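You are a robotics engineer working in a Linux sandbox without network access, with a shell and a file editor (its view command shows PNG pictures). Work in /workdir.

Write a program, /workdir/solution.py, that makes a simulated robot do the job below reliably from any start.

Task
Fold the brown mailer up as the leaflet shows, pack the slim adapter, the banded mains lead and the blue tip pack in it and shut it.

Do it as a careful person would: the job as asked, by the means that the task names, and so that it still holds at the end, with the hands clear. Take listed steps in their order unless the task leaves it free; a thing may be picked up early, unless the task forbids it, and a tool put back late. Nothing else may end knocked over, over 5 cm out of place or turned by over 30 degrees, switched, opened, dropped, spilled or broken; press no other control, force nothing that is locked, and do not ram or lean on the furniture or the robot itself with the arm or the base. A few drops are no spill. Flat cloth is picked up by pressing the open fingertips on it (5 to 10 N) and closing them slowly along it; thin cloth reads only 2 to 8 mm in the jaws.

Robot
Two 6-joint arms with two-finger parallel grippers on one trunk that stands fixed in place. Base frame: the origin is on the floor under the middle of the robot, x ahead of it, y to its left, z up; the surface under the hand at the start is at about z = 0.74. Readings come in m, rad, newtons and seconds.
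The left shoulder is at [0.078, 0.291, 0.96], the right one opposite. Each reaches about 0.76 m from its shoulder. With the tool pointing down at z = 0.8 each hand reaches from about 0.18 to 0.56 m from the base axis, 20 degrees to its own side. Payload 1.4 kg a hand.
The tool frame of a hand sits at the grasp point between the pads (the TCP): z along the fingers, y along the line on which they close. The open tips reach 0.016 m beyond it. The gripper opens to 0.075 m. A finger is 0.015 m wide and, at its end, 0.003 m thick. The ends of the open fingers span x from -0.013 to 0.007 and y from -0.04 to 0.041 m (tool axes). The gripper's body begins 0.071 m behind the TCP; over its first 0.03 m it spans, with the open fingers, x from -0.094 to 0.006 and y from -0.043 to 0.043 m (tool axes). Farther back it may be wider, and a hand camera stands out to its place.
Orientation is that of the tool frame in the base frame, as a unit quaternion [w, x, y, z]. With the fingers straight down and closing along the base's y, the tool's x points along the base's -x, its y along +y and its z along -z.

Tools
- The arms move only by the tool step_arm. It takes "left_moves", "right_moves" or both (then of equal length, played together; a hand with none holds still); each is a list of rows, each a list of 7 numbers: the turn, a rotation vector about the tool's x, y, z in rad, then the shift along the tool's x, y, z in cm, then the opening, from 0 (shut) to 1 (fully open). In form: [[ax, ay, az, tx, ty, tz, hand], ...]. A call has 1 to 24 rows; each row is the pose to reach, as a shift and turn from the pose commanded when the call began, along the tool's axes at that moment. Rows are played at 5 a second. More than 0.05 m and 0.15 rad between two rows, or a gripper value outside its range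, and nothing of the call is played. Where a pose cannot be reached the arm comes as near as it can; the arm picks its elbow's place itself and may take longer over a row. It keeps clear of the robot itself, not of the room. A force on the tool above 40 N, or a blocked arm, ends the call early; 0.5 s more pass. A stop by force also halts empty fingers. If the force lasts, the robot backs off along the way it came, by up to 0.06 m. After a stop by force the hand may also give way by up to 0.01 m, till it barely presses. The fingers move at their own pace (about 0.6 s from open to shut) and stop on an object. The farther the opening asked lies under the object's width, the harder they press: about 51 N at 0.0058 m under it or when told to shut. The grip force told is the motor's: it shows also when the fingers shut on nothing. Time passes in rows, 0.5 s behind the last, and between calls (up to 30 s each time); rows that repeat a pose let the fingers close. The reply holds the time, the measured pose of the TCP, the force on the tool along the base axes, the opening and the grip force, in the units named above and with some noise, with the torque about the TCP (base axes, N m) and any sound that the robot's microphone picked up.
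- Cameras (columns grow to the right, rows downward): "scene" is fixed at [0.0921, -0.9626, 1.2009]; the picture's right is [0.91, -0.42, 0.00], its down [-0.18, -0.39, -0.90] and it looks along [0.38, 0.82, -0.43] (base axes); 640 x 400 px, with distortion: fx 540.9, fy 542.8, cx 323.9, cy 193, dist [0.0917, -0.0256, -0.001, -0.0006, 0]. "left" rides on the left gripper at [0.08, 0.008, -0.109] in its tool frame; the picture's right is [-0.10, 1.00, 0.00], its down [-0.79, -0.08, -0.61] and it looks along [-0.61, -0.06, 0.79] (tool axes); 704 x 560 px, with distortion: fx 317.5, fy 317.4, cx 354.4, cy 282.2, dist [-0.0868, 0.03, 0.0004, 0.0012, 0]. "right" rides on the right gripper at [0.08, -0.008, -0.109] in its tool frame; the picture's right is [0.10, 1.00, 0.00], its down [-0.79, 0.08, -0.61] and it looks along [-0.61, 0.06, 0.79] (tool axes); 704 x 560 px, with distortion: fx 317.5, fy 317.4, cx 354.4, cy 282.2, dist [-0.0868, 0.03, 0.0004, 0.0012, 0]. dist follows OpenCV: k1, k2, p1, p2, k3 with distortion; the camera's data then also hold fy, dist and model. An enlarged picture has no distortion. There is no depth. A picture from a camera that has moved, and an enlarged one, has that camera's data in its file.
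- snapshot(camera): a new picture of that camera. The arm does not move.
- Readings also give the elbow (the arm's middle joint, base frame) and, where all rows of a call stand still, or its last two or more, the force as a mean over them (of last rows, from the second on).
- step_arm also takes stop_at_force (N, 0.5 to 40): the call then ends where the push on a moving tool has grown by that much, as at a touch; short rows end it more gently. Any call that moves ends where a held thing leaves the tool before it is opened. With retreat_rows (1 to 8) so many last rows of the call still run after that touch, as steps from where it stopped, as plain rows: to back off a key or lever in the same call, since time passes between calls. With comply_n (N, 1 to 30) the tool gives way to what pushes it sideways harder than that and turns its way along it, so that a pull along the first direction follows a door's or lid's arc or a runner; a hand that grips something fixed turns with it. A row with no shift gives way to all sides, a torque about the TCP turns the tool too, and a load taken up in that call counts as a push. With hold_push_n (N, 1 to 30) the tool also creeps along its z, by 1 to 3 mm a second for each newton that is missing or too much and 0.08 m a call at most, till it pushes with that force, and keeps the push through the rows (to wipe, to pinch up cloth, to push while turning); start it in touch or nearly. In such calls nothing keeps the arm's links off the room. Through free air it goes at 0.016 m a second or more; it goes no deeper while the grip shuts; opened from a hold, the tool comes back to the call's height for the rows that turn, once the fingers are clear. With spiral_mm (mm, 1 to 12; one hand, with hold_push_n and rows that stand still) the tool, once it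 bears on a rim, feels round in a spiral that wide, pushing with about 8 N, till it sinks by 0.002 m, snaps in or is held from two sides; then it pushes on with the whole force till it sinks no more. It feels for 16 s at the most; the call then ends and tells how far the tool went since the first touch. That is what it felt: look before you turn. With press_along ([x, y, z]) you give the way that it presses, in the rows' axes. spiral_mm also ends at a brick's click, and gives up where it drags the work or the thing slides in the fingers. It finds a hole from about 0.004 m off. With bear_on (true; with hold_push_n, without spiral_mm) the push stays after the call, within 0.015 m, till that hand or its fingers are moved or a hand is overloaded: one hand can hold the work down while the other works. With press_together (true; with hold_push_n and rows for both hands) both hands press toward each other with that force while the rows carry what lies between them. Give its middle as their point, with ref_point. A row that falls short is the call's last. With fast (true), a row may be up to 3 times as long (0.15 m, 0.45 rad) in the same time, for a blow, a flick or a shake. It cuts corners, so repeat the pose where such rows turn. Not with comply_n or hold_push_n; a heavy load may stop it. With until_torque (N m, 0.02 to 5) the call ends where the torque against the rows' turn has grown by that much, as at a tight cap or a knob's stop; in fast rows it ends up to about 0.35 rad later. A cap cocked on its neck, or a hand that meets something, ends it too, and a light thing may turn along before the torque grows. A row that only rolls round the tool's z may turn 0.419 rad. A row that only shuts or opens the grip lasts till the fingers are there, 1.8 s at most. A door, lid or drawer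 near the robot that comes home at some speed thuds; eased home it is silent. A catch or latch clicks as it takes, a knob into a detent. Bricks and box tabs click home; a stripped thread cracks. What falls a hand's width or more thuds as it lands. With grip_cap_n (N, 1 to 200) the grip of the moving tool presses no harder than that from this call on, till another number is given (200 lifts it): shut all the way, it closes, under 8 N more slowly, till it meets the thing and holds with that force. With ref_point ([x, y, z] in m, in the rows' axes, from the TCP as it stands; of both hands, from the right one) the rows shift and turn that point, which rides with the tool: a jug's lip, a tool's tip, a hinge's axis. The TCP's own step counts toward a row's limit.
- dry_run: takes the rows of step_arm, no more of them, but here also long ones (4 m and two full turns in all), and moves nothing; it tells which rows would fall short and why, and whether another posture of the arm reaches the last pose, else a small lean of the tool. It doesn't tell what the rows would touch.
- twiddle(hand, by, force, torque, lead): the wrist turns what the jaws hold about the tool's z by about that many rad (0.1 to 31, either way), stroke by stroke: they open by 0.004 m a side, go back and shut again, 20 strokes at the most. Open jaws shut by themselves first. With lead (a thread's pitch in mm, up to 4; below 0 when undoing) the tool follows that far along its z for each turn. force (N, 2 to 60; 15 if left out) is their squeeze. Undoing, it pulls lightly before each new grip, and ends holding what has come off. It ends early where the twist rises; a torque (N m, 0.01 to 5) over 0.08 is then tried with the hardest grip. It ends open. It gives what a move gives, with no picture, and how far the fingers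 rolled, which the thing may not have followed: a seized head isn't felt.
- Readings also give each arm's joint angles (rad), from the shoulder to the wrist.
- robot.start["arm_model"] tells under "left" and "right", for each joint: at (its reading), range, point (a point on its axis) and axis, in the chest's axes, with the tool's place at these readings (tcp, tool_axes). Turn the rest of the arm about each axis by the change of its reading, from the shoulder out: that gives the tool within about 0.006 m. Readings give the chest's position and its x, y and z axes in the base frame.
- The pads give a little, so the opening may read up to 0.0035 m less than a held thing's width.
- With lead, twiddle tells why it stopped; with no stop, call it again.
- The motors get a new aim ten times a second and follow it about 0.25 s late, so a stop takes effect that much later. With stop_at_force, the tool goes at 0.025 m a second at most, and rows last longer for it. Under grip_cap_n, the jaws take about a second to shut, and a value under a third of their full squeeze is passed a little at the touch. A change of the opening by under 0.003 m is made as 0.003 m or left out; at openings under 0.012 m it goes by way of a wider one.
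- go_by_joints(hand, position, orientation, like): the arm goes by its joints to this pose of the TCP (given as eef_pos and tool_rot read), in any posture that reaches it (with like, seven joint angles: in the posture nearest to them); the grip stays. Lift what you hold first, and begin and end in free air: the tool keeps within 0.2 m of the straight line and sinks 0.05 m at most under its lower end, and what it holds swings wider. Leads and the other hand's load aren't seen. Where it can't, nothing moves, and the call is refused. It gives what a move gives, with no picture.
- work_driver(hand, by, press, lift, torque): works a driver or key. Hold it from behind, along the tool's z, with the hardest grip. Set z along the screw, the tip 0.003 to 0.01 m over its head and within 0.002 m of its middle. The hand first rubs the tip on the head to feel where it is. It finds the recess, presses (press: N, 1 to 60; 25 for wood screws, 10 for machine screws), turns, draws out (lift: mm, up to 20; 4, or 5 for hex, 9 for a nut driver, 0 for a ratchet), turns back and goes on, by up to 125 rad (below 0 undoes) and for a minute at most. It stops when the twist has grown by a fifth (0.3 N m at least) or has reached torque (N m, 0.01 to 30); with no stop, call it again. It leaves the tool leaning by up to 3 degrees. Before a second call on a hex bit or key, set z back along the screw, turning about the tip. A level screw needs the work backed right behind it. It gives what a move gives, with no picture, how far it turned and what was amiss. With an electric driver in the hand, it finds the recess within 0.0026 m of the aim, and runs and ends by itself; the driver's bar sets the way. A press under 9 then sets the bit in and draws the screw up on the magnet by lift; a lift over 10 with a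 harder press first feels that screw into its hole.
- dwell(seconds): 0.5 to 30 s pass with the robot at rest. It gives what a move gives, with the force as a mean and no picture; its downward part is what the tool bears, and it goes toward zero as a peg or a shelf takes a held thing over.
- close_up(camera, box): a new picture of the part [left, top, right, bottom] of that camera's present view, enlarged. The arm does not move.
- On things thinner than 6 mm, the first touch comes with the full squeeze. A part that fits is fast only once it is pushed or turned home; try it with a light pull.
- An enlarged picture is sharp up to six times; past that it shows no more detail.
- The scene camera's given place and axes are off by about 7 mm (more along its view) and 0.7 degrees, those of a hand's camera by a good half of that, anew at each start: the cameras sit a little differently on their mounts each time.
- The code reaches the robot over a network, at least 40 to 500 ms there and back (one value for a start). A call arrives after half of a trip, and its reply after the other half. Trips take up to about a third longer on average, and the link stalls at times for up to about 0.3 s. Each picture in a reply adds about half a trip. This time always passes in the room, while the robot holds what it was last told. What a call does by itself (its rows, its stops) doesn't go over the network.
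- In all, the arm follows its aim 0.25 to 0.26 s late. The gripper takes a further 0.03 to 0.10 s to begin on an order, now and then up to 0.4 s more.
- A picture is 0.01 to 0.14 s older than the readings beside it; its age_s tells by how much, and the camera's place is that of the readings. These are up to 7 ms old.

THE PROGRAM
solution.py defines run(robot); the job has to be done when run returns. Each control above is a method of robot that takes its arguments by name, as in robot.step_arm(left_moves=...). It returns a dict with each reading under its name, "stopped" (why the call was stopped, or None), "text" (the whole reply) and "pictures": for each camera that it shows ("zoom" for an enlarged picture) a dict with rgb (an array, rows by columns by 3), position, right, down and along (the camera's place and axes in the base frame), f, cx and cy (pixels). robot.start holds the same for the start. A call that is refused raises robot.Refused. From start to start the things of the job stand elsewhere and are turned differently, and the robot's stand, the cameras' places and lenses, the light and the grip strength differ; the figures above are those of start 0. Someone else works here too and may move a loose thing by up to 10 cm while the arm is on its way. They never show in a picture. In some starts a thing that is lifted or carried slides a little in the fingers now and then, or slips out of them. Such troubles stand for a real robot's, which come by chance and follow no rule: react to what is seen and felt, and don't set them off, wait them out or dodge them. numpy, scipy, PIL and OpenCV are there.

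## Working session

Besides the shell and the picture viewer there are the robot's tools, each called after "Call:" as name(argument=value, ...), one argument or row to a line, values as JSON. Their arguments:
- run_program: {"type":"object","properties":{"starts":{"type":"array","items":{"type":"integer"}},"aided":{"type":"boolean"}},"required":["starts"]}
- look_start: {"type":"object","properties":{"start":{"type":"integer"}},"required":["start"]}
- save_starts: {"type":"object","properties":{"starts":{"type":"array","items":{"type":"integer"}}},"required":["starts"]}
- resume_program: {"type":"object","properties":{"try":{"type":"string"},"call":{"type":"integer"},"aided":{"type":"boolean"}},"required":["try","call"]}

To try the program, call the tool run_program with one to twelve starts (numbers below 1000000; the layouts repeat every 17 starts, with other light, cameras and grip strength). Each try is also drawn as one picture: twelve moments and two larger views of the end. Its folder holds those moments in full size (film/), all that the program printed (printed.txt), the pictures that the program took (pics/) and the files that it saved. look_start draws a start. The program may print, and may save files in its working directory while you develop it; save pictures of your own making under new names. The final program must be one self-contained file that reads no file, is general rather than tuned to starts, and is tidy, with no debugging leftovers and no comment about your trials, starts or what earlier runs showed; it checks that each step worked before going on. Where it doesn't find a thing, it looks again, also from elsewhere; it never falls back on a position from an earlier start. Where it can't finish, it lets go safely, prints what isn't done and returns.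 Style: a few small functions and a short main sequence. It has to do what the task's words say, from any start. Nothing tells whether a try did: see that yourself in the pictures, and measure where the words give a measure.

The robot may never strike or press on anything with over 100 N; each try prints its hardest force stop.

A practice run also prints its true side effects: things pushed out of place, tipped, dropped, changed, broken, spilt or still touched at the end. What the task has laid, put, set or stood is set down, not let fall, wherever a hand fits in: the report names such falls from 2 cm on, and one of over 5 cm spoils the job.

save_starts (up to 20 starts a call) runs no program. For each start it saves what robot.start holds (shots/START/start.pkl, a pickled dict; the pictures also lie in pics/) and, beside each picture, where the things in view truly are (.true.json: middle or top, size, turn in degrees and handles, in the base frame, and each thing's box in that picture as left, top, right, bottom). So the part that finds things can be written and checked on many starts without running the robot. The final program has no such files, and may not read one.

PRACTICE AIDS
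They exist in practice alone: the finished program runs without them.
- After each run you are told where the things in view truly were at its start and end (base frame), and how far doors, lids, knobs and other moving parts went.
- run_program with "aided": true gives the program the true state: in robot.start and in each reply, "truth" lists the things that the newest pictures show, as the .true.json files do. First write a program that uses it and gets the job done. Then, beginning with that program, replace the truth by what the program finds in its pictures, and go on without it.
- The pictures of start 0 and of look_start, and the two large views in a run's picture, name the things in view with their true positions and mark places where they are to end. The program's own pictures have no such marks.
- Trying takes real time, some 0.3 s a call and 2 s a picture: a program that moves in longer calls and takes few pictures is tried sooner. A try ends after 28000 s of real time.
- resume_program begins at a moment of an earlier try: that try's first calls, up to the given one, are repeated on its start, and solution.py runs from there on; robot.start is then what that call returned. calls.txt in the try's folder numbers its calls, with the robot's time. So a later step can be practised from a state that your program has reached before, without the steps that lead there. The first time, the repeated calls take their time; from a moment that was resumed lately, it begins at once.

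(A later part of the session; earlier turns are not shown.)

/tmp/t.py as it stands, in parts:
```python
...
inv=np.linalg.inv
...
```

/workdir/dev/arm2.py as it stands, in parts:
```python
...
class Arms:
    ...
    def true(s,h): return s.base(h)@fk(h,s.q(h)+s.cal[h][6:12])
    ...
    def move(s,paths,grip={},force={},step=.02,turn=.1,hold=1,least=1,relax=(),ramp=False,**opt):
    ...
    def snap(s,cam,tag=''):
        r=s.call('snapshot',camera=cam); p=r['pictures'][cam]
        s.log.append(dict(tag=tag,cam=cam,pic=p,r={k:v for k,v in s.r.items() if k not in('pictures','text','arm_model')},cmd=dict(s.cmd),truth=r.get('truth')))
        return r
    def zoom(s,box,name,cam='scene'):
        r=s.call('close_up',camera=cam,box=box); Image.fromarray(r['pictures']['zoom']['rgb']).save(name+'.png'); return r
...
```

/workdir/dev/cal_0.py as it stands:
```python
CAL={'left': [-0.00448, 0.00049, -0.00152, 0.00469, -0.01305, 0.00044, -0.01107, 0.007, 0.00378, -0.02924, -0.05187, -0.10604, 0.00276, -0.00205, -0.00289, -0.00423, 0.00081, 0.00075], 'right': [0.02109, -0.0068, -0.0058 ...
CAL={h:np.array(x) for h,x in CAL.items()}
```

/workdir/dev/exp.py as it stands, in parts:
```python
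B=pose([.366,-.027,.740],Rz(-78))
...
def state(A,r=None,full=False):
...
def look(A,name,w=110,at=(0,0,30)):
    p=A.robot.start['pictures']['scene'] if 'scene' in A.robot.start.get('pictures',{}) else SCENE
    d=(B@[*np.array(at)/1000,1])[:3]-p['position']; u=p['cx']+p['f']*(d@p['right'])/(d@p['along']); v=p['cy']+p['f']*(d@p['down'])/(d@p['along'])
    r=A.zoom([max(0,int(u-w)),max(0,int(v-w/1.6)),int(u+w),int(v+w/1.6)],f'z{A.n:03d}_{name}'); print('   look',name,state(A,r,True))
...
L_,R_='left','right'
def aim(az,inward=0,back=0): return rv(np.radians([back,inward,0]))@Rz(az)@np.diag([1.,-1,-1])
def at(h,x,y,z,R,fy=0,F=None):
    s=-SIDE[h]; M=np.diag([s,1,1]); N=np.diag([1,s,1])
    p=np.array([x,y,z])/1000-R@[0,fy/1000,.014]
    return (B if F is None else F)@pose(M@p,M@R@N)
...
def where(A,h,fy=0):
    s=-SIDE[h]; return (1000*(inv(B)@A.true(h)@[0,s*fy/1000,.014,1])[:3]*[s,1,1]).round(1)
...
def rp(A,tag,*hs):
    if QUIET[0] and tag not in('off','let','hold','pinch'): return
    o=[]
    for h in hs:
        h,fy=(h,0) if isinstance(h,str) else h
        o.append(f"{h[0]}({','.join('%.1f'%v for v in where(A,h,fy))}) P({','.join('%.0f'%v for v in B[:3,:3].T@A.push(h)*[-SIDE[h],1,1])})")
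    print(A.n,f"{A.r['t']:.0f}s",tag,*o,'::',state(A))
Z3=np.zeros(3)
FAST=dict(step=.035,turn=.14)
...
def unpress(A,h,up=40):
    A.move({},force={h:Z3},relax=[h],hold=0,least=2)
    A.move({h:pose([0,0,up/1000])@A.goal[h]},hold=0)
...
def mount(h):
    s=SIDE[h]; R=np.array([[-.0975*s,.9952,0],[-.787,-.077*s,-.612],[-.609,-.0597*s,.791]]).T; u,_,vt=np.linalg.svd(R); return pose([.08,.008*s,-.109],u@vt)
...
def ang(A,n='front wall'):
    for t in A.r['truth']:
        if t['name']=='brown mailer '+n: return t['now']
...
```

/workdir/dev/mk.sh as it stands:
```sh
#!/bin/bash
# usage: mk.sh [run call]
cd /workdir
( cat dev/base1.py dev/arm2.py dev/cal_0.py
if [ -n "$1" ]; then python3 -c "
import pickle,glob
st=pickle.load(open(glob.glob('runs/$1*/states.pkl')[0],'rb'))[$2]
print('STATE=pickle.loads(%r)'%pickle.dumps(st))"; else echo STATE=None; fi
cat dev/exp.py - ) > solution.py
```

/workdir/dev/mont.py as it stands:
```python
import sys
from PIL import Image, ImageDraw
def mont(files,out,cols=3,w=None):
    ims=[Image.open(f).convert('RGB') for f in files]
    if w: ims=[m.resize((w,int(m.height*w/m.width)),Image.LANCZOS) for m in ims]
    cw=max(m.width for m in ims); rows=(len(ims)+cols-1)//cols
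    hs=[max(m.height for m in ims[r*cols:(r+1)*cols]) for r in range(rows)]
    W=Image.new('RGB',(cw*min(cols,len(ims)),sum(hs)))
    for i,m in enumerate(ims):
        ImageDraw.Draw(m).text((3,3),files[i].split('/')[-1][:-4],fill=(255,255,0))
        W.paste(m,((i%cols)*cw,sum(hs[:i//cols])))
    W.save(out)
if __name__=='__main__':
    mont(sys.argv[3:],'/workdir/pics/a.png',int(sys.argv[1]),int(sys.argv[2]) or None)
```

View /workdir/pics/a.png

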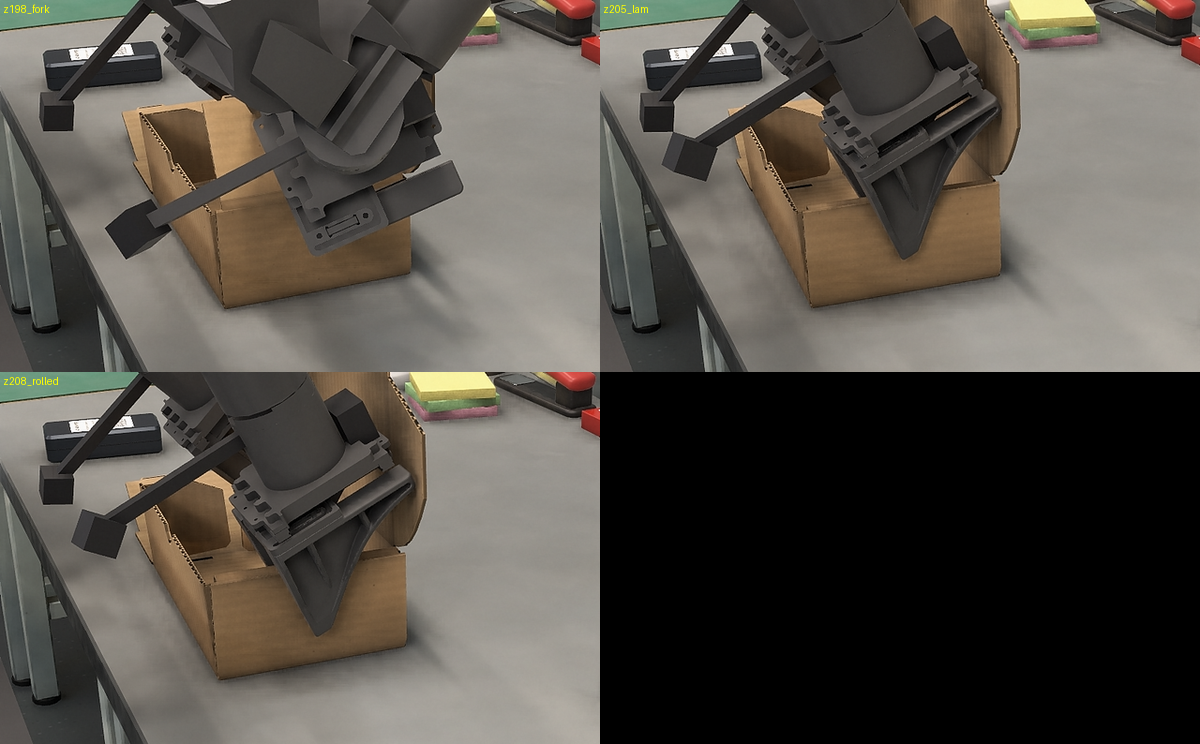

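```bash
cd /workdir; dev/mk.sh 057 207 <<'EOF'
def main(A):
    h=R_; state(A)
    for n in (8,16,24,30):
        A.move({},force={h:[0,0,-n]},least=2,hold=1); rp(A,f'n{n}',h); print(A.r[h+'_gripper_width'],A.r[h+'_gripper_force'],ang(A,'right wall top'))
    for cap in (20,14,10,7):
        A.move({},grip={h:0},grip_cap_n=cap,hold=3); rp(A,f'cap{cap}',h); print(A.r[h+'_gripper_width'],A.r[h+'_gripper_force'],ang(A,'right wall top'))
        if ang(A,'right wall top')>85 or where(A,h)[2]<15: break
    A.move({},force={h:Z3},least=2); A.move({},grip={h:.5},hold=3); rp(A,'open',h); look(A,'rolled')
EOF
```

```text
(no output)
```

Call:
resume_program(
  try="057_start0",
  call=207,
  aided=true,
)

```text
start 0: the program crashed; ended at 387 s after 4 calls; force stops 0; side effects: sample box left back ear is still touched; sample box right side is still touched; sample box right inner is still touched; picture: runs/058_start0/film.png
truly, at the start (base frame, m): brown mailer middle [0.366, -0.027, 0.741], turned -78.0 degrees; slim adapter middle [0.411, 0.278, 0.753], turned -7.0 degrees; brown mailer inside top [0.37, -0.026, 0.743], turned -78.0 degrees; banded mains lead middle [0.544, 0.354, 0.749], turned -165.0 degrees; blue tip pack middle [0.369, -0.336, 0.749], turned -59.0 degrees; brown mailer right front ear middle [0.299, -0.173, 0.741], turned to -0.0 degrees (shut 90.0, open 0.0); brown mailer right outer wall middle [0.395, -0.161, 0.741], turned to 0.0 degrees (shut 90.0, open 0.0); brown mailer front wall middle [0.27, -0.047, 0.741], turned to 0.0 degrees (shut 90.0, open 0.0); brown mailer left inner wall middle [0.321, 0.18, 0.741], turned to 0.0 degrees (shut 90.0, open 0.0); brown mailer left wall top middle [0.328, 0.144,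 0.741], turned to 0.0 degrees (shut 90.0, open 0.0); brown mailer right wall top middle [0.403, -0.197, 0.741], turned to 0.0 degrees (shut 90.0, open 0.0); brown mailer left outer wall middle [0.336, 0.108, 0.741], turned to 0.0 degrees (shut 90.0, open 0.0); brown mailer left front ear middle [0.244, 0.079, 0.741], turned to -0.0 degrees (shut 90.0, open 0.0); brown mailer right inner wall middle [0.411, -0.233, 0.741], turned to 0.0 degrees (shut 90.0, open 0.0); brown mailer right back ear middle [0.488, -0.132, 0.741], turned to 0.0 degrees (shut 90.0, open 0.0); brown mailer left back ear middle [0.433, 0.12, 0.741], turned to 0.0 degrees (shut 90.0, open 0.0)
truly, at the end (base frame, m): brown mailer middle [0.376, 0.002, 0.741], turned -92.0 degrees; slim adapter middle [0.338, 0.4, 0.753], turned -7.0 degrees; banded mains lead middle [0.544, 0.354, 0.749], turned -165.0 degrees; blue tip pack middle [0.369, -0.336, 0.749], turned -59.0 degrees; brown mailer right inner wall middle [0.373, -0.095, 0.778], turned to 108.6 degrees (shut 90.0, open 0.0); brown mailer right outer wall middle [0.372, -0.101, 0.776], turned to 89.9 degrees (shut 90.0, open 0.0); brown mailer left back ear middle [0.414, 0.099, 0.774], turned to 93.6 degrees (shut 90.0, open 0.0); brown mailer right wall top middle [0.372, -0.098, 0.811], turned to 71.5 degrees (shut 90.0, open 0.0); brown mailer right front ear middle [0.335, -0.097, 0.776], turned to 89.6 degrees (shut 90.0, open 0.0); brown mailer right back ear middle [0.407, -0.099, 0.774], turned to 89.6 degrees (shut 90.0, open 0.0); brown mailer left front ear middle [0.342, 0.103, 0.776], turned to 89.6 degrees (shut 90.0, open 0.0); brown mailer left outer wall middle [0.38, 0.139, 0.742], turned to 0.5 degrees (shut 90.0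, open 0.0); brown mailer left wall top middle [0.382, 0.177, 0.742], turned to -0.8 degrees (shut 90.0, open 0.0); brown mailer left lid wing middle [0.442, 0.117, 0.873], turned to 0.2 degrees (shut 90.0, open 0.0); brown mailer back wall middle [0.439, 0.0, 0.776], turned to 90.9 degrees (shut 90.0, open 0.0); brown mailer right lid wing middle [0.434, -0.118, 0.873], turned to -0.5 degrees (shut 90.0, open 0.0)
truly, parts that move: brown mailer right front ear turns from 90 (shut) to 0 (open) degrees: -0 at the start, -0 to 90.1 on the way, 89.6 at the end; brown mailer right outer wall turns from 90 (shut) to 0 (open) degrees: 0 at the start, 0 to 90.4 on the way, 89.9 at the end; brown mailer front wall turns from 90 (shut) to 0 (open) degrees: 0 at the start, 0 to 92.1 on the way, 86 at the end; brown mailer left inner wall turns from 90 (shut) to 0 (open) degrees: 0 at the start, 0 to 16.3 on the way, 16.3 at the end; brown mailer left wall top turns from 90 (shut) to 0 (open) degrees: 0 at the start, -0.8 to 0 on the way, -0.8 at the end; brown mailer right wall top turns from 90 (shut) to 0 (open) degrees: 0 at the start, -0.8 to 91.9 on the way, 71.5 at the end; brown mailer left outer wall turns from 90 (shut) to 0 (open) degrees: 0 at the start, 0 to 0.6 on the way, 0.5 at the end; brown mailer left front ear turns from 90 (shut) to 0 (open) degrees: -0 at the start, -0 to 89.7 on the way, 89.6 at the end
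   B [0.376, 0.002, 0.742] -91.9
208 383s n8 r(99.4,0.3,27.6) P(1,-0,-7) :: box 0,0,1 y-92 t0
0.0094 27.0 71.0
209 384s n16 r(99.4,-2.9,25.7) P(1,0,-15) :: box 0,0,1 y-92 t0
0.0094 26.9 71.0
210 386s n24 r(99.8,-6.9,22.5) P(1,-0,-22) :: box 0,0,1 y-92 t0
0.0094 27.1 71.2
   NOTE 211 ["right hand out of reach, approached as far as the arm can: row 1 (row 1: the arm would meet the robot's body; short by 0.013 m and 0.035 rad)"]
Traceback (most recent call last):
  File "solution.py", line 186, in run
    sync(A); main(A)
             ~~~~^^^
  File "solution.py", line 343, in main
    A.move({},force={h:[0,0,-n]},least=2,hold=1); rp(A,f'n{n}',h); print(A.r[h+'_gripper_width'],A.r[h+'_gripper_force'],ang(A,'right wall top'))
    ~~~~~~^^^^^^^^^^^^^^^^^^^^^^^^^^^^^^^^^^^^^^
  File "solution.py", line 130, in move
    if r['stopped'] or 'out of reach' in r['text']: raise RuntimeError('stopped')
                                                    ^^^^^^^^^^^^^^^^^^^^^^^^^^^^^
RuntimeError: stopped
```

```bash
cd /workdir; ls runs/058_start0/film; dev/mk.sh 057 207 <<'EOF'
def main(A):
    h=R_; g=L_; state(A)
    A.move({},force={g:Z3},least=2); A.move({},grip={g:.5},hold=3); rp(A,'let',h)
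    A.move({g:[at(g,110,10,100,aim(-90,0,30)),at(g,60,-20,110,aim(0,20,10)),at(g,20,-20,80,aim(0,30,0))]},hold=1); rp(A,'view',h)
    r=A.snap(g); p=r['pictures'][g]
    for y in(-34,34):
        X=(inv(A.true(g)@mount(g))@B@[.097,y/1000,.003,1])[:3]; u,v=354+317*X[0]/X[2],282+317*X[1]/X[2]; print(u,v)
        A.zoom([int(u-50),int(v-40),int(u+50),int(v+40)],f'tab{y}',g)
EOF
```

```text
00_333s.png
01_333s.png
02_351s.png
03_351s.png
04_351s.png
05_351s.png
06_370s.png
07_370s.png
08_370s.png
09_370s.png
10_387s.png
11_387s.png
```

Call:
resume_program(
  try="057_start0",
  call=207,
  aided=true,
)

```text
start 0: the program ran to its end; ended at 393 s after 6 calls; force stops 0; side effects: sample box right side is still touched; sample box right inner is still touched; picture: runs/059_start0/film.png
truly, at the start (base frame, m): brown mailer middle [0.366, -0.027, 0.741], turned -78.0 degrees; slim adapter middle [0.411, 0.278, 0.753], turned -7.0 degrees; brown mailer inside top [0.37, -0.026, 0.743], turned -78.0 degrees; banded mains lead middle [0.544, 0.354, 0.749], turned -165.0 degrees; blue tip pack middle [0.369, -0.336, 0.749], turned -59.0 degrees; brown mailer right front ear middle [0.299, -0.173, 0.741], turned to -0.0 degrees (shut 90.0, open 0.0); brown mailer right outer wall middle [0.395, -0.161, 0.741], turned to 0.0 degrees (shut 90.0, open 0.0); brown mailer front wall middle [0.27, -0.047, 0.741], turned to 0.0 degrees (shut 90.0, open 0.0); brown mailer left inner wall middle [0.321, 0.18, 0.741], turned to 0.0 degrees (shut 90.0, open 0.0); brown mailer left wall top middle [0.328, 0.144, 0.741], turned to 0.0 degrees (shut 90.0, open 0.0); brown mailer right wall top middle [0.403, -0.197, 0.741], turned to 0.0 degrees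 (shut 90.0, open 0.0); brown mailer left outer wall middle [0.336, 0.108, 0.741], turned to 0.0 degrees (shut 90.0, open 0.0); brown mailer left front ear middle [0.244, 0.079, 0.741], turned to -0.0 degrees (shut 90.0, open 0.0); brown mailer right inner wall middle [0.411, -0.233, 0.741], turned to 0.0 degrees (shut 90.0, open 0.0); brown mailer right back ear middle [0.488, -0.132, 0.741], turned to 0.0 degrees (shut 90.0, open 0.0); brown mailer left back ear middle [0.433, 0.12, 0.741], turned to 0.0 degrees (shut 90.0, open 0.0)
truly, at the end (base frame, m): brown mailer middle [0.37, 0.001, 0.743], turned -88.0 degrees; slim adapter middle [0.338, 0.4, 0.753], turned -7.0 degrees; brown mailer inside top [0.374, 0.001, 0.744], turned -88.0 degrees; banded mains lead middle [0.544, 0.354, 0.749], turned -165.0 degrees; blue tip pack middle [0.369, -0.336, 0.749], turned -59.0 degrees; brown mailer right inner wall middle [0.373, -0.097, 0.778], turned to 108.5 degrees (shut 90.0, open 0.0); brown mailer right outer wall middle [0.373, -0.103, 0.776], turned to 89.9 degrees (shut 90.0, open 0.0); brown mailer right wall top middle [0.373, -0.1, 0.811], turned to 71.6 degrees (shut 90.0, open 0.0); brown mailer right front ear middle [0.336, -0.101, 0.776], turned to 89.6 degrees (shut 90.0, open 0.0); brown mailer right back ear middle [0.412, -0.099, 0.777], turned to 89.6 degrees (shut 90.0, open 0.0); brown mailer front wall middle [0.304, -0.001, 0.776], turned to 85.9 degrees (shut 90.0, open 0.0); brown mailer left front ear middle [0.33, 0.099, 0.778], turned to 89.6 degrees (shut 90.0, open 0.0); brown mailer left back ear middle [0.407, 0.101, 0.779], turned to 91.4 degrees (shut 90.0, open 0.0); brown mailer back wall middle [0.438, 0.002, 0.776], turned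 to 83.4 degrees (shut 90.0, open 0.0); brown mailer lid middle [0.45, 0.002, 0.872], turned to -0.1 degrees (shut 90.0, open 0.0); brown mailer right lid wing middle [0.453, -0.116, 0.872], turned to -0.5 degrees (shut 90.0, open 0.0)
truly, parts that move: brown mailer right front ear turns from 90 (shut) to 0 (open) degrees: -0 at the start, -0 to 89.6 on the way, 89.6 at the end; brown mailer right outer wall turns from 90 (shut) to 0 (open) degrees: 0 at the start, 0 to 90 on the way, 89.9 at the end; brown mailer front wall turns from 90 (shut) to 0 (open) degrees: 0 at the start, 0 to 85.9 on the way, 85.9 at the end; brown mailer left inner wall turns from 90 (shut) to 0 (open) degrees: 0 at the start, 0 to 0 on the way, 0 at the end; brown mailer left wall top turns from 90 (shut) to 0 (open) degrees: 0 at the start, -0.8 to 0 on the way, -0.8 at the end; brown mailer right wall top turns from 90 (shut) to 0 (open) degrees: 0 at the start, 0 to 71.6 on the way, 71.6 at the end; brown mailer left outer wall turns from 90 (shut) to 0 (open) degrees: 0 at the start, 0 to 0.5 on the way, 0.2 at the end; brown mailer left front ear turns from 90 (shut) to 0 (open) degrees: -0 at the start, -0 to 89.6 on the way, 89.6 at the end
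   B [0.376, 0.002, 0.742] -91.9
209 385s let r(101.4,3.1,29.8) P(0,-0,-0) :: box 1,-5,2 y-89 t0 | LBear 91 | B 84
210 391s view r(101.6,3.0,29.8) P(0,-0,-0) :: box 1,-6,3 y-88 t1
343.91126503746864 242.7340087793919
420.10091390234055 237.27909181304858
```

```bash
cd /workdir; ls runs/059_start0/pics; python3 dev/mont.py 2 600 runs/059_start0/tab-34.png runs/059_start0/tab34.png runs/059_start0/pics/*left*.png
```

```text
263_left.json
263_left.png
264_zoom.json
264_zoom.png
265_zoom.json
265_zoom.png
```

View /workdir/pics/a.png

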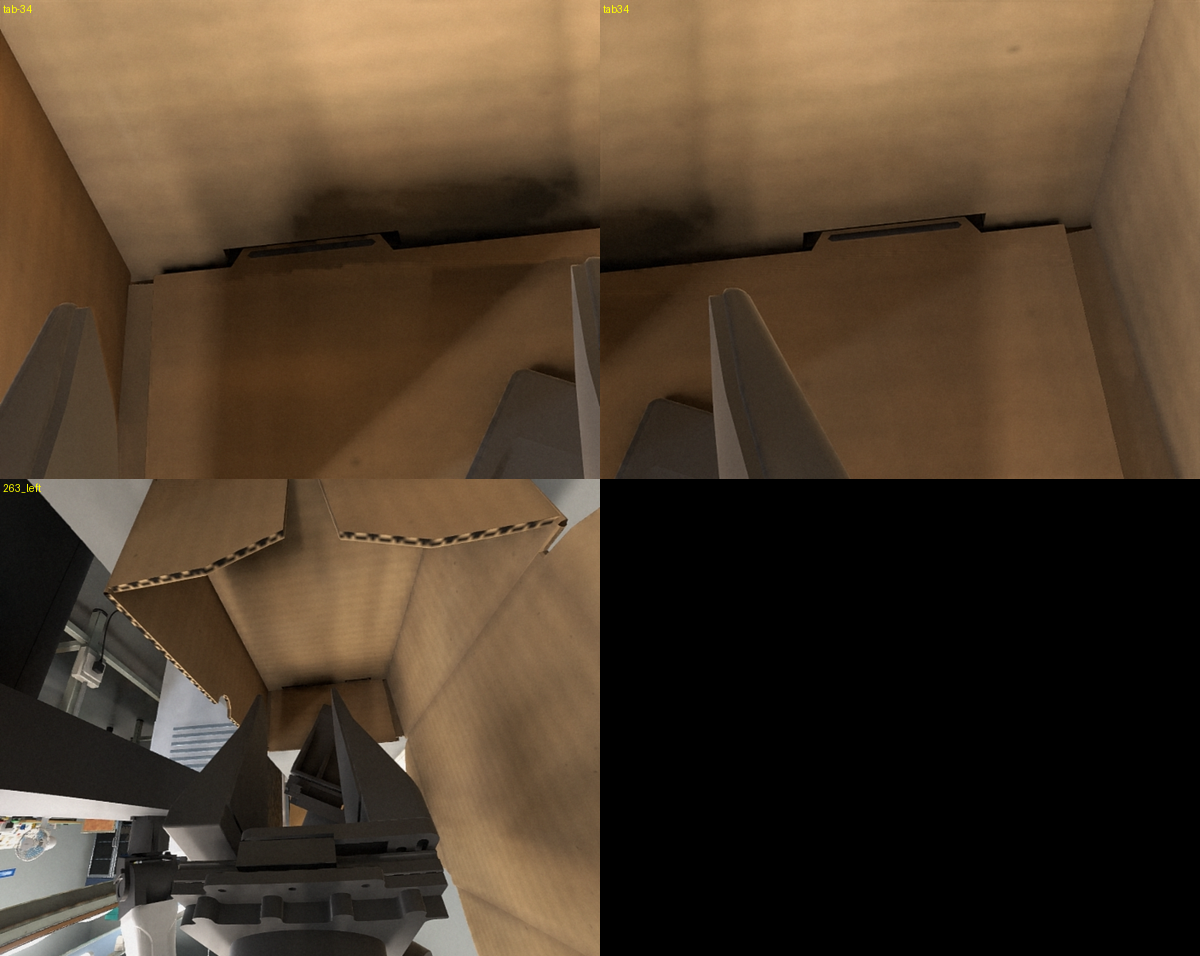

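```bash
cd /workdir; dev/mk.sh 057 207 <<'EOF'
def main(A):
    h=R_; g=L_; state(A)
    def say(t): rp(A,t,h); print('  ',A.r[h+'_gripper_width'],A.r[h+'_gripper_force'],[ang(A,'right '+n) for n in('outer wall','wall top','inner wall')])
    P=lambda x,z,lam,fy=0,b=24:at(h,x,-6,z,aim(-90,lam,b),fy)
    A.move({},grip={h:0},grip_cap_n=200,hold=4); say('full')
    A.move({},grip={h:.25},hold=3); say('open')
    A.move({h:P(100,11,0)},step=.006); say('low')
    A.move({},grip={h:0},hold=4); say('full')
    A.move({},force={h:[0,0,-15]},hold=2); say('down')
    A.move({h:P(100,11,-4)},hold=2); say('out')
    A.move({h:P(100,11,4)},hold=2); say('in')
    A.move({h:P(100,11,0)},force={h:Z3},least=2); A.move({},grip={h:.5},hold=3); say('open')
EOF
```

```text
(no output)
```

Call:
resume_program(
  try="057_start0",
  call=207,
  aided=true,
)

```text
start 0: the program ran to its end; ended at 397 s after 9 calls; force stops 0; side effects: sample box left back ear is still touched; picture: runs/060_start0/film.png
truly, at the start (base frame, m): brown mailer middle [0.366, -0.027, 0.741], turned -78.0 degrees; slim adapter middle [0.411, 0.278, 0.753], turned -7.0 degrees; brown mailer inside top [0.37, -0.026, 0.743], turned -78.0 degrees; banded mains lead middle [0.544, 0.354, 0.749], turned -165.0 degrees; blue tip pack middle [0.369, -0.336, 0.749], turned -59.0 degrees; brown mailer right front ear middle [0.299, -0.173, 0.741], turned to -0.0 degrees (shut 90.0, open 0.0); brown mailer right outer wall middle [0.395, -0.161, 0.741], turned to 0.0 degrees (shut 90.0, open 0.0); brown mailer front wall middle [0.27, -0.047, 0.741], turned to 0.0 degrees (shut 90.0, open 0.0); brown mailer left inner wall middle [0.321, 0.18, 0.741], turned to 0.0 degrees (shut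 90.0, open 0.0); brown mailer left wall top middle [0.328, 0.144, 0.741], turned to 0.0 degrees (shut 90.0, open 0.0); brown mailer right wall top middle [0.403, -0.197, 0.741], turned to 0.0 degrees (shut 90.0, open 0.0); brown mailer left outer wall middle [0.336, 0.108, 0.741], turned to 0.0 degrees (shut 90.0, open 0.0); brown mailer left front ear middle [0.244, 0.079, 0.741], turned to -0.0 degrees (shut 90.0, open 0.0); brown mailer right inner wall middle [0.411, -0.233, 0.741], turned to 0.0 degrees (shut 90.0, open 0.0); brown mailer right back ear middle [0.488, -0.132, 0.741], turned to 0.0 degrees (shut 90.0, open 0.0); brown mailer left back ear middle [0.433, 0.12, 0.741], turned to 0.0 degrees (shut 90.0, open 0.0)
truly, at the end (base frame, m): brown mailer middle [0.377, 0.002, 0.741], turned -92.0 degrees; slim adapter middle [0.338, 0.4, 0.753], turned -7.0 degrees; banded mains lead middle [0.544, 0.354, 0.749], turned -165.0 degrees; blue tip pack middle [0.369, -0.336, 0.749], turned -59.0 degrees; brown mailer right outer wall middle [0.374, -0.101, 0.776], turned to 89.9 degrees (shut 90.0, open 0.0); brown mailer right inner wall middle [0.374, -0.094, 0.778], turned to 106.3 degrees (shut 90.0, open 0.0); brown mailer left back ear middle [0.414, 0.099, 0.774], turned to 93.3 degrees (shut 90.0, open 0.0); brown mailer right front ear middle [0.336, -0.097, 0.776], turned to 89.6 degrees (shut 90.0, open 0.0); brown mailer right wall top middle [0.374, -0.098, 0.811], turned to 72.8 degrees (shut 90.0, open 0.0); brown mailer left front ear middle [0.342, 0.103, 0.776], turned to 89.6 degrees (shut 90.0, open 0.0); brown mailer left outer wall middle [0.381, 0.139, 0.742], turned to 0.5 degrees (shut 90.0, open 0.0); brown mailer left wall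 top middle [0.382, 0.177, 0.742], turned to -0.8 degrees (shut 90.0, open 0.0); brown mailer left lid wing middle [0.441, 0.117, 0.873], turned to 0.2 degrees (shut 90.0, open 0.0); brown mailer back wall middle [0.44, 0.0, 0.776], turned to 91.2 degrees (shut 90.0, open 0.0); brown mailer front wall middle [0.31, 0.004, 0.775], turned to 85.9 degrees (shut 90.0, open 0.0); brown mailer left inner wall middle [0.383, 0.212, 0.751], turned to 16.3 degrees (shut 90.0, open 0.0)
truly, parts that move: brown mailer right front ear turns from 90 (shut) to 0 (open) degrees: -0 at the start, -0 to 90 on the way, 89.6 at the end; brown mailer right outer wall turns from 90 (shut) to 0 (open) degrees: 0 at the start, 0 to 90.3 on the way, 89.9 at the end; brown mailer front wall turns from 90 (shut) to 0 (open) degrees: 0 at the start, 0 to 85.9 on the way, 85.9 at the end; brown mailer left inner wall turns from 90 (shut) to 0 (open) degrees: 0 at the start, 0 to 16.3 on the way, 16.3 at the end; brown mailer left wall top turns from 90 (shut) to 0 (open) degrees: 0 at the start, -0.8 to 0 on the way, -0.8 at the end; brown mailer right wall top turns from 90 (shut) to 0 (open) degrees: 0 at the start, 0 to 72.8 on the way, 72.8 at the end; brown mailer left outer wall turns from 90 (shut) to 0 (open) degrees: 0 at the start, 0 to 0.5 on the way, 0.5 at the end; brown mailer left front ear turns from 90 (shut) to 0 (open) degrees: -0 at the start, -0 to 89.6 on the way, 89.6 at the end
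   B [0.376, 0.002, 0.742] -91.9
208 383s full r(99.9,3.2,29.8) P(1,-0,1) :: box 0,0,2 y-92 t0
   0.009 50.7 [89.9, 71.2, 108.9]
209 385s open r(101.4,3.7,29.8) P(0,-0,0) :: box 0,0,2 y-92 t0 | Rtop 69
   0.019 0.0 [89.9, 69.4, 109.4]
210 387s low r(98.2,-4.7,9.7) P(-0,1,-2) :: box -0,1,2 y-92 t0 | Lin 16
   0.019 0.0 [89.9, 69.4, 109.4]
211 389s full r(99.2,-4.6,9.6) P(-0,1,-2) :: box -0,1,1 y-92 t0
   0.0085 50.9 [90.0, 69.5, 110.6]
212 390s down r(98.3,-9.1,6.8) P(1,0,-14) :: box -0,1,1 y-92 t0
   0.0085 50.7 [90.0, 69.5, 110.5]
213 392s out r(98.6,-9.8,6.7) P(1,-1,-12) :: box -0,1,1 y-92 t0 | Rin 108 | Rtop 72
   0.0088 50.4 [90.3, 72.1, 108.0]
214 394s in r(100.8,-9.3,6.0) P(1,-1,-12) :: box -0,1,1 y-92 t0
   0.0088 51.5 [89.9, 71.8, 108.3]
216 397s open r(98.9,-4.7,9.4) P(1,-1,1) :: box -0,1,1 y-92 t0 | Rin 106
   0.0374 0.1 [89.9, 72.8, 106.3]
```

```bash
cd /workdir; grep -c . runs/060_start0/calls.txt; dev/mk.sh 060 216 <<'EOF'
def main(A):
    h=R_; g=L_; state(A)
    def say(t): rp(A,t,h); print('  ',A.r[h+'_gripper_width'],A.r[h+'_gripper_force'],[ang(A,'right '+n) for n in('outer wall','wall top','inner wall')])
    A.move({h:at(h,100,-6,100,aim(-90,0,24))}); say('up')
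    o=aim(-20,0,15)
    A.move({h:at(h,95,-10,100,o)},grip={h:0},**FAST)
    A.move({h:at(h,95,-10,70,o)},step=.008); say('touch')
    for n in (6,12,18,24):
        A.move({},force={h:[0,0,-n]},least=2,hold=1); say(f'n{n}')
    look(A,'top')
    unpress(A,h,30); say('off'); look(A,'top')
EOF
```

```text
216
```

Call:
resume_program(
  try="060_start0",
  call=216,
  aided=true,
)

```text
start 0: the program ran to its end; ended at 415 s after 11 calls; force stops 0; side effects: sample box left back ear is still touched; picture: runs/061_start0/film.png
truly, at the start (base frame, m): brown mailer middle [0.366, -0.027, 0.741], turned -78.0 degrees; slim adapter middle [0.411, 0.278, 0.753], turned -7.0 degrees; brown mailer inside top [0.37, -0.026, 0.743], turned -78.0 degrees; banded mains lead middle [0.544, 0.354, 0.749], turned -165.0 degrees; blue tip pack middle [0.369, -0.336, 0.749], turned -59.0 degrees; brown mailer right front ear middle [0.299, -0.173, 0.741], turned to -0.0 degrees (shut 90.0, open 0.0); brown mailer right outer wall middle [0.395, -0.161, 0.741], turned to 0.0 degrees (shut 90.0, open 0.0); brown mailer front wall middle [0.27, -0.047, 0.741], turned to 0.0 degrees (shut 90.0, open 0.0); brown mailer left inner wall middle [0.321, 0.18, 0.741], turned to 0.0 degrees (shut 90.0, open 0.0); brown mailer left wall top middle [0.328, 0.144, 0.741], turned to 0.0 degrees (shut 90.0, open 0.0); brown mailer right wall top middle [0.403, -0.197, 0.741], turned to 0.0 degrees (shut 90.0, open 0.0); brown mailer left outer wall middle [0.336, 0.108, 0.741], turned to 0.0 degrees (shut 90.0, open 0.0); brown mailer left front ear middle [0.244, 0.079, 0.741], turned to -0.0 degrees (shut 90.0, open 0.0); brown mailer right inner wall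 middle [0.411, -0.233, 0.741], turned to 0.0 degrees (shut 90.0, open 0.0); brown mailer right back ear middle [0.488, -0.132, 0.741], turned to 0.0 degrees (shut 90.0, open 0.0); brown mailer left back ear middle [0.433, 0.12, 0.741], turned to 0.0 degrees (shut 90.0, open 0.0)
truly, at the end (base frame, m): brown mailer middle [0.377, 0.002, 0.741], turned -92.0 degrees; slim adapter middle [0.338, 0.4, 0.753], turned -7.0 degrees; brown mailer inside top [0.381, 0.002, 0.743], turned -92.0 degrees; banded mains lead middle [0.544, 0.354, 0.749], turned -165.0 degrees; blue tip pack middle [0.369, -0.336, 0.749], turned -59.0 degrees; brown mailer left back ear middle [0.414, 0.099, 0.774], turned to 93.4 degrees (shut 90.0, open 0.0); brown mailer right wall top middle [0.374, -0.098, 0.81], turned to 85.7 degrees (shut 90.0, open 0.0); brown mailer left front ear middle [0.343, 0.103, 0.775], turned to 89.6 degrees (shut 90.0, open 0.0); brown mailer left outer wall middle [0.381, 0.139, 0.742], turned to 0.5 degrees (shut 90.0, open 0.0); brown mailer right lid wing middle [0.435, -0.118, 0.873], turned to -0.5 degrees (shut 90.0, open 0.0); brown mailer right inner wall middle [0.374, -0.095, 0.777], turned to 93.7 degrees (shut 90.0, open 0.0); brown mailer right outer wall middle [0.374, -0.102, 0.776], turned to 89.6 degrees (shut 90.0, open 0.0); brown mailer right front ear middle [0.337, -0.097, 0.775], turned to 89.6 degrees (shut 90.0, open 0.0); brown mailer left wall top middle [0.382, 0.177, 0.742], turned to -0.8 degrees (shut 90.0, open 0.0); brown mailer left lid wing middle [0.442, 0.117, 0.873], turned to 0.2 degrees (shut 90.0, open 0.0); brown mailer back wall middle [0.44, 0.0, 0.776], turned to 91.1 degrees (shut 90.0, open 0.0)
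truly, parts that move: brown mailer right front ear turns from 90 (shut) to 0 (open) degrees: -0 at the start, -0 to 90 on the way, 89.6 at the end; brown mailer right outer wall turns from 90 (shut) to 0 (open) degrees: 0 at the start, 0 to 90.3 on the way, 89.6 at the end; brown mailer front wall turns from 90 (shut) to 0 (open) degrees: 0 at the start, 0 to 88 on the way, 88 at the end; brown mailer left inner wall turns from 90 (shut) to 0 (open) degrees: 0 at the start, 0 to 16.3 on the way, 16.3 at the end; brown mailer left wall top turns from 90 (shut) to 0 (open) degrees: 0 at the start, -0.8 to 0 on the way, -0.8 at the end; brown mailer right wall top turns from 90 (shut) to 0 (open) degrees: 0 at the start, 0 to 85.9 on the way, 85.7 at the end; brown mailer left outer wall turns from 90 (shut) to 0 (open) degrees: 0 at the start, 0 to 0.5 on the way, 0.5 at the end; brown mailer left front ear turns from 90 (shut) to 0 (open) degrees: -0 at the start, -0 to 89.6 on the way, 89.6 at the end
   B [0.377, 0.002, 0.741] -91.7
217 399s up r(99.5,-3.4,99.3) P(1,-2,4) :: box 0,0,1 y-92 t0
   0.0374 0.0 [89.9, 72.8, 106.3]
219 404s touch r(94.9,-11.2,71.5) P(-1,1,-4) :: box 0,0,1 y-92 t0
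   0.0 35.4 [89.8, 73.1, 106.0]
220 406s n6 r(93.9,-12.4,69.7) P(-0,1,-9) :: box 0,0,1 y-92 t0 | Rtop 78 | Rin 101
   0.0 35.4 [89.8, 78.5, 100.8]
   NOTE 221 ['heard: click, click']
221 407s n12 r(93.3,-13.4,68.3) P(-0,1,-14) :: box 0,0,1 y-92 t0 | Rtop 80 | Rin 99 | F 88
   0.0 35.6 [89.7, 80.3, 99.1]
222 409s n18 r(92.6,-14.1,67.5) P(0,1,-19) :: box 0,0,1 y-92 t0
   0.0 34.4 [89.7, 80.5, 98.9]
223 410s n24 r(93.9,-17.1,64.3) P(0,0,-24) :: box 0,0,1 y-92 t0 | Rtop 85 | Rin 95
   0.0 35.4 [89.6, 84.9, 94.6]
   look top box 0,0,1 y-92 t0 | Rtop 85 | LBear 93 | Rin 94 | Rout 90 | LFear 90 | RFear 90 | B 91 | F 88
226 414s off r(92.1,-4.5,101.7) P(0,-2,3) :: box 0,0,1 y-92 t0
   0.0 35.4 [89.6, 85.7, 93.7]
   look top box 0,0,1 y-92 t0 | LBear 93 | Rtop 86 | LFear 90 | Rin 94 | Rout 90 | RFear 90 | B 91
```

```bash
cd /workdir; dev/mk.sh 057 205 <<'EOF'
def main(A):
    h=R_; g=L_; state(A)
    def say(t): rp(A,t,h); R=(inv(B)@A.true(h))[:3,2]; print('  ',A.r[h+'_gripper_width'],A.r[h+'_gripper_force'],[ang(A,'right '+n) for n in('outer wall','wall top','inner wall')],'lam',np.degrees(-np.arcsin(R[0])).round(1))
    P=lambda x,z,lam,fy=0,b=24:at(h,x,-8,z,aim(-90,lam,b),fy)
    say('0')
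    A.move({h:P(100,22,0)},grip={h:0},ramp=True,least=4,force={h:[0,0,-3]},grip_cap_n=14,hold=4); say('shut')
    for lam in (-6,-12,-18,-24):
        A.move({h:P(100+25*np.sin(np.radians(-lam)),19,lam)},force={h:[0,0,-10]},hold=2); say(f'lam{lam}')
    look(A,'tilt')
    A.move({h:P(100,22,0)},force={h:Z3},least=2,grip={h:.5},hold=3); say('open')
EOF
```

```text
(no output)
```

Call:
resume_program(
  try="057_start0",
  call=205,
  aided=true,
)

```text
start 0: the program crashed; ended at 387 s after 5 calls; force stops 0; side effects: sample box left back ear is still touched; sample box right side is still touched; sample box right inner is still touched; picture: runs/062_start0/film.png
truly, at the start (base frame, m): brown mailer middle [0.366, -0.027, 0.741], turned -78.0 degrees; slim adapter middle [0.411, 0.278, 0.753], turned -7.0 degrees; brown mailer inside top [0.37, -0.026, 0.743], turned -78.0 degrees; banded mains lead middle [0.544, 0.354, 0.749], turned -165.0 degrees; blue tip pack middle [0.369, -0.336, 0.749], turned -59.0 degrees; brown mailer right front ear middle [0.299, -0.173, 0.741], turned to -0.0 degrees (shut 90.0, open 0.0); brown mailer right outer wall middle [0.395, -0.161, 0.741], turned to 0.0 degrees (shut 90.0, open 0.0); brown mailer front wall middle [0.27, -0.047, 0.741], turned to 0.0 degrees (shut 90.0, open 0.0); brown mailer left inner wall middle [0.321, 0.18, 0.741], turned to 0.0 degrees (shut 90.0, open 0.0); brown mailer left wall top middle [0.328, 0.144, 0.741], turned to 0.0 degrees (shut 90.0, open 0.0); brown mailer right wall top middle [0.403, -0.197, 0.741], turned to 0.0 degrees (shut 90.0, open 0.0); brown mailer left outer wall middle [0.336, 0.108, 0.741], turned to 0.0 degrees (shut 90.0, open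 0.0); brown mailer left front ear middle [0.244, 0.079, 0.741], turned to -0.0 degrees (shut 90.0, open 0.0); brown mailer right inner wall middle [0.411, -0.233, 0.741], turned to 0.0 degrees (shut 90.0, open 0.0); brown mailer right back ear middle [0.488, -0.132, 0.741], turned to 0.0 degrees (shut 90.0, open 0.0); brown mailer left back ear middle [0.433, 0.12, 0.741], turned to 0.0 degrees (shut 90.0, open 0.0)
truly, at the end (base frame, m): brown mailer middle [0.374, 0.003, 0.741], turned -93.0 degrees; slim adapter middle [0.338, 0.4, 0.753], turned -7.0 degrees; banded mains lead middle [0.544, 0.354, 0.749], turned -165.0 degrees; blue tip pack middle [0.369, -0.336, 0.749], turned -59.0 degrees; brown mailer right inner wall middle [0.369, -0.088, 0.778], turned to 97.6 degrees (shut 90.0, open 0.0); brown mailer right outer wall middle [0.368, -0.1, 0.776], turned to 90.5 degrees (shut 90.0, open 0.0); brown mailer left back ear middle [0.414, 0.098, 0.774], turned to 94.9 degrees (shut 90.0, open 0.0); brown mailer right wall top middle [0.368, -0.096, 0.81], turned to 73.3 degrees (shut 90.0, open 0.0); brown mailer right front ear middle [0.331, -0.094, 0.776], turned to 92.1 degrees (shut 90.0, open 0.0); brown mailer right back ear middle [0.403, -0.097, 0.774], turned to 92.7 degrees (shut 90.0, open 0.0); brown mailer left front ear middle [0.342, 0.105, 0.776], turned to 89.6 degrees (shut 90.0, open 0.0); brown mailer left outer wall middle [0.381, 0.14, 0.742], turned to 0.5 degrees (shut 90.0, open 0.0); brown mailer left lid wing middle [0.443, 0.117, 0.873], turned to 0.2 degrees (shut 90.0, open 0.0); brown mailer left wall top middle [0.383, 0.178, 0.742], turned to -0.8 degrees (shut 90.0, open 0.0); brown mailer back wall middle [0.437,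 0.0, 0.776], turned to 90.4 degrees (shut 90.0, open 0.0); brown mailer front wall middle [0.307, 0.007, 0.775], turned to 85.9 degrees (shut 90.0, open 0.0)
truly, parts that move: brown mailer right front ear turns from 90 (shut) to 0 (open) degrees: -0 at the start, -0 to 92.7 on the way, 92.1 at the end; brown mailer right outer wall turns from 90 (shut) to 0 (open) degrees: 0 at the start, 0 to 90.5 on the way, 90.5 at the end; brown mailer front wall turns from 90 (shut) to 0 (open) degrees: 0 at the start, 0 to 92.1 on the way, 85.9 at the end; brown mailer left inner wall turns from 90 (shut) to 0 (open) degrees: 0 at the start, 0 to 16.3 on the way, 16.3 at the end; brown mailer left wall top turns from 90 (shut) to 0 (open) degrees: 0 at the start, -0.8 to 0 on the way, -0.8 at the end; brown mailer right wall top turns from 90 (shut) to 0 (open) degrees: 0 at the start, -0.8 to 94.7 on the way, 73.3 at the end; brown mailer left outer wall turns from 90 (shut) to 0 (open) degrees: 0 at the start, 0 to 0.6 on the way, 0.5 at the end; brown mailer left front ear turns from 90 (shut) to 0 (open) degrees: -0 at the start, -0 to 89.7 on the way, 89.6 at the end
   B [0.374, 0.003, 0.742] -93.1
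205 378s 0 r(91.9,1.3,27.2) P(-0,2,-4) :: box 0,0,2 y-93 t0
   0.03 1.3 [89.2, 91.9, 64.3] lam 2.8
206 380s shut r(92.2,0.2,26.1) P(0,-0,-3) :: box 0,0,1 y-93 t0 | Rin 68 | Rtop 95
   0.0225 10.3 [89.2, 94.7, 68.1] lam 1.3
207 382s lam-6 r(92.1,-3.1,22.7) P(1,-0,-10) :: box 0,0,1 y-93 t0 | Rin 73 | Rout 90 | Rtop 90
   0.0237 16.3 [90.4, 89.9, 73.0] lam -3.6
208 384s lam-12 r(94.0,-2.9,21.8) P(1,-1,-8) :: box 0,0,1 y-93 t0 | Rin 82 | Rtop 83 | RFear 93 | RBear 94
   0.0261 15.7 [90.5, 83.2, 82.3] lam -8.6
209 385s lam-18 r(97.5,-2.7,21.3) P(1,-2,-4) :: box 0,0,1 y-93 t0 | Rin 96 | Rtop 74
   0.0263 13.2 [90.5, 74.1, 96.3] lam -13.0
   NOTE 210 ['right hand out of reach, approached as far as the arm can: row 1 (row 1: the arm would meet the other arm; short by 0.003 m and 0.035 rad)']
Traceback (most recent call last):
  File "solution.py", line 186, in run
    sync(A); main(A)
             ~~~~^^^
  File "solution.py", line 347, in main
    A.move({h:P(100+25*np.sin(np.radians(-lam)),19,lam)},force={h:[0,0,-10]},hold=2); say(f'lam{lam}')
    ~~~~~~^^^^^^^^^^^^^^^^^^^^^^^^^^^^^^^^^^^^^^^^^^^^^^^^^^^^^^^^^^^^^^^^^^^^^^^^^^
  File "solution.py", line 130, in move
    if r['stopped'] or 'out of reach' in r['text']: raise RuntimeError('stopped')
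                                                    ^^^^^^^^^^^^^^^^^^^^^^^^^^^^^
RuntimeError: stopped
```

```bash
cd /workdir; dev/mk.sh 057 205 <<'EOF'
def main(A):
    h=R_; g=L_; state(A)
    def say(t): rp(A,t,h); R=(inv(B)@A.true(h))[:3,2]; print('  ',A.r[h+'_gripper_width'],A.r[h+'_gripper_force'],[ang(A,'right '+n) for n in('outer wall','wall top','inner wall')],'lam',np.degrees(-np.arcsin(R[0])).round(1))
    P=lambda x,z,lam,fy=0,b=24:at(h,x,-8,z,aim(-90,lam,b),fy)
    A.move({h:P(100,20,0)},step=.008,hold=0)
    A.move({},grip={h:0},least=2,force={h:[0,0,-3]},grip_cap_n=200,hold=4); say('shut')
    A.move({},force={h:[0,0,-8]},grip={h:0},grip_cap_n=20,least=2,hold=2); say('cap')
    for lam in (-5,-10,-15):
        A.move({h:P(100+25*np.sin(np.radians(-lam)),19,lam)},hold=2); say(f'lam{lam}')
    A.move({h:P(100,22,0)},force={h:Z3},least=2,grip={h:.5},hold=3); say('open')
EOF
```

```text
(no output)
```

Call:
resume_program(
  try="057_start0",
  call=205,
  aided=true,
)

```text
start 0: the program ran to its end; ended at 391 s after 7 calls; force stops 0; side effects: sample box left back ear is still touched; picture: runs/063_start0/film.png
truly, at the start (base frame, m): brown mailer middle [0.366, -0.027, 0.741], turned -78.0 degrees; slim adapter middle [0.411, 0.278, 0.753], turned -7.0 degrees; brown mailer inside top [0.37, -0.026, 0.743], turned -78.0 degrees; banded mains lead middle [0.544, 0.354, 0.749], turned -165.0 degrees; blue tip pack middle [0.369, -0.336, 0.749], turned -59.0 degrees; brown mailer right front ear middle [0.299, -0.173, 0.741], turned to -0.0 degrees (shut 90.0, open 0.0); brown mailer right outer wall middle [0.395, -0.161, 0.741], turned to 0.0 degrees (shut 90.0, open 0.0); brown mailer front wall middle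 [0.27, -0.047, 0.741], turned to 0.0 degrees (shut 90.0, open 0.0); brown mailer left inner wall middle [0.321, 0.18, 0.741], turned to 0.0 degrees (shut 90.0, open 0.0); brown mailer left wall top middle [0.328, 0.144, 0.741], turned to 0.0 degrees (shut 90.0, open 0.0); brown mailer right wall top middle [0.403, -0.197, 0.741], turned to 0.0 degrees (shut 90.0, open 0.0); brown mailer left outer wall middle [0.336, 0.108, 0.741], turned to 0.0 degrees (shut 90.0, open 0.0); brown mailer left front ear middle [0.244, 0.079, 0.741], turned to -0.0 degrees (shut 90.0, open 0.0); brown mailer right inner wall middle [0.411, -0.233, 0.741], turned to 0.0 degrees (shut 90.0, open 0.0); brown mailer right back ear middle [0.488, -0.132, 0.741], turned to 0.0 degrees (shut 90.0, open 0.0); brown mailer left back ear middle [0.433, 0.12, 0.741], turned to 0.0 degrees (shut 90.0, open 0.0)
truly, at the end (base frame, m): brown mailer middle [0.372, 0.005, 0.742], turned -95.0 degrees; slim adapter middle [0.338, 0.4, 0.753], turned -7.0 degrees; banded mains lead middle [0.544, 0.354, 0.749], turned -165.0 degrees; blue tip pack middle [0.369, -0.336, 0.749], turned -59.0 degrees; brown mailer right outer wall middle [0.363, -0.098, 0.776], turned to 89.7 degrees (shut 90.0, open 0.0); brown mailer right inner wall middle [0.364, -0.091, 0.777], turned to 99.5 degrees (shut 90.0, open 0.0); brown mailer left back ear middle [0.414, 0.099, 0.774], turned to 96.5 degrees (shut 90.0, open 0.0); brown mailer right front ear middle [0.327, -0.091, 0.775], turned to 89.6 degrees (shut 90.0, open 0.0); brown mailer right wall top middle [0.364, -0.094, 0.81], turned to 79.9 degrees (shut 90.0, open 0.0); brown mailer left front ear middle [0.344, 0.108, 0.775], turned to 89.6 degrees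 (shut 90.0, open 0.0); brown mailer left outer wall middle [0.383, 0.142, 0.742], turned to 0.5 degrees (shut 90.0, open 0.0); brown mailer left lid wing middle [0.444, 0.117, 0.873], turned to 0.2 degrees (shut 90.0, open 0.0); brown mailer left wall top middle [0.386, 0.18, 0.742], turned to -0.8 degrees (shut 90.0, open 0.0); brown mailer back wall middle [0.435, 0.0, 0.776], turned to 90.6 degrees (shut 90.0, open 0.0); brown mailer front wall middle [0.307, 0.011, 0.775], turned to 87.9 degrees (shut 90.0, open 0.0); brown mailer right lid wing middle [0.425, -0.117, 0.873], turned to -0.2 degrees (shut 90.0, open 0.0)
truly, parts that move: brown mailer right front ear turns from 90 (shut) to 0 (open) degrees: -0 at the start, -0 to 90 on the way, 89.6 at the end; brown mailer right outer wall turns from 90 (shut) to 0 (open) degrees: 0 at the start, 0 to 90.4 on the way, 89.7 at the end; brown mailer front wall turns from 90 (shut) to 0 (open) degrees: 0 at the start, 0 to 87.9 on the way, 87.9 at the end; brown mailer left inner wall turns from 90 (shut) to 0 (open) degrees: 0 at the start, 0 to 0 on the way, 0 at the end; brown mailer left wall top turns from 90 (shut) to 0 (open) degrees: 0 at the start, -0.8 to 0 on the way, -0.8 at the end; brown mailer right wall top turns from 90 (shut) to 0 (open) degrees: 0 at the start, 0 to 93.9 on the way, 79.9 at the end; brown mailer left outer wall turns from 90 (shut) to 0 (open) degrees: 0 at the start, 0 to 0.6 on the way, 0.5 at the end; brown mailer left front ear turns from 90 (shut) to 0 (open) degrees: -0 at the start, -0 to 89.7 on the way, 89.6 at the end
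   B [0.374, 0.003, 0.742] -93.1
207 381s shut r(97.8,-2.3,21.2) P(-1,1,-6) :: box 0,0,1 y-93 t0 | Rin 111 | Rtop 69
   0.0086 39.1 [90.0, 69.4, 110.7] lam -0.4
208 383s cap r(97.1,-3.4,20.1) P(-0,0,-10) :: box 0,0,1 y-93 t0
   0.0088 21.5 [90.0, 69.4, 110.6] lam -0.2
209 385s lam-5 r(98.6,-4.2,20.0) P(1,-1,-6) :: box 0,0,1 y-93 t0 | Rin 107 | Rout 90 | Rtop 73
   0.0095 20.6 [90.4, 72.9, 107.3] lam -3.8
210 387s lam-10 r(99.3,-7.2,19.6) P(1,-1,-5) :: box -1,-1,1 y-94 t0 | Rin 101 | Rtop 79
   0.0125 23.9 [90.4, 78.9, 101.4] lam -8.0
   NOTE 211 ['heard: click, click']
211 388s lam-15 r(99.9,-9.4,19.0) P(1,-1,-4) :: box -2,-2,1 y-95 t0 | Rin 100 | LBear 96 | Rtop 80
   0.0164 21.4 [90.4, 80.2, 100.1] lam -12.3
212 391s open r(99.7,-6.3,20.9) P(-0,-0,1) :: box -2,-2,2 y-95 t0 | F 88
   0.0374 0.2 [89.7, 79.9, 99.5] lam 0.1
```

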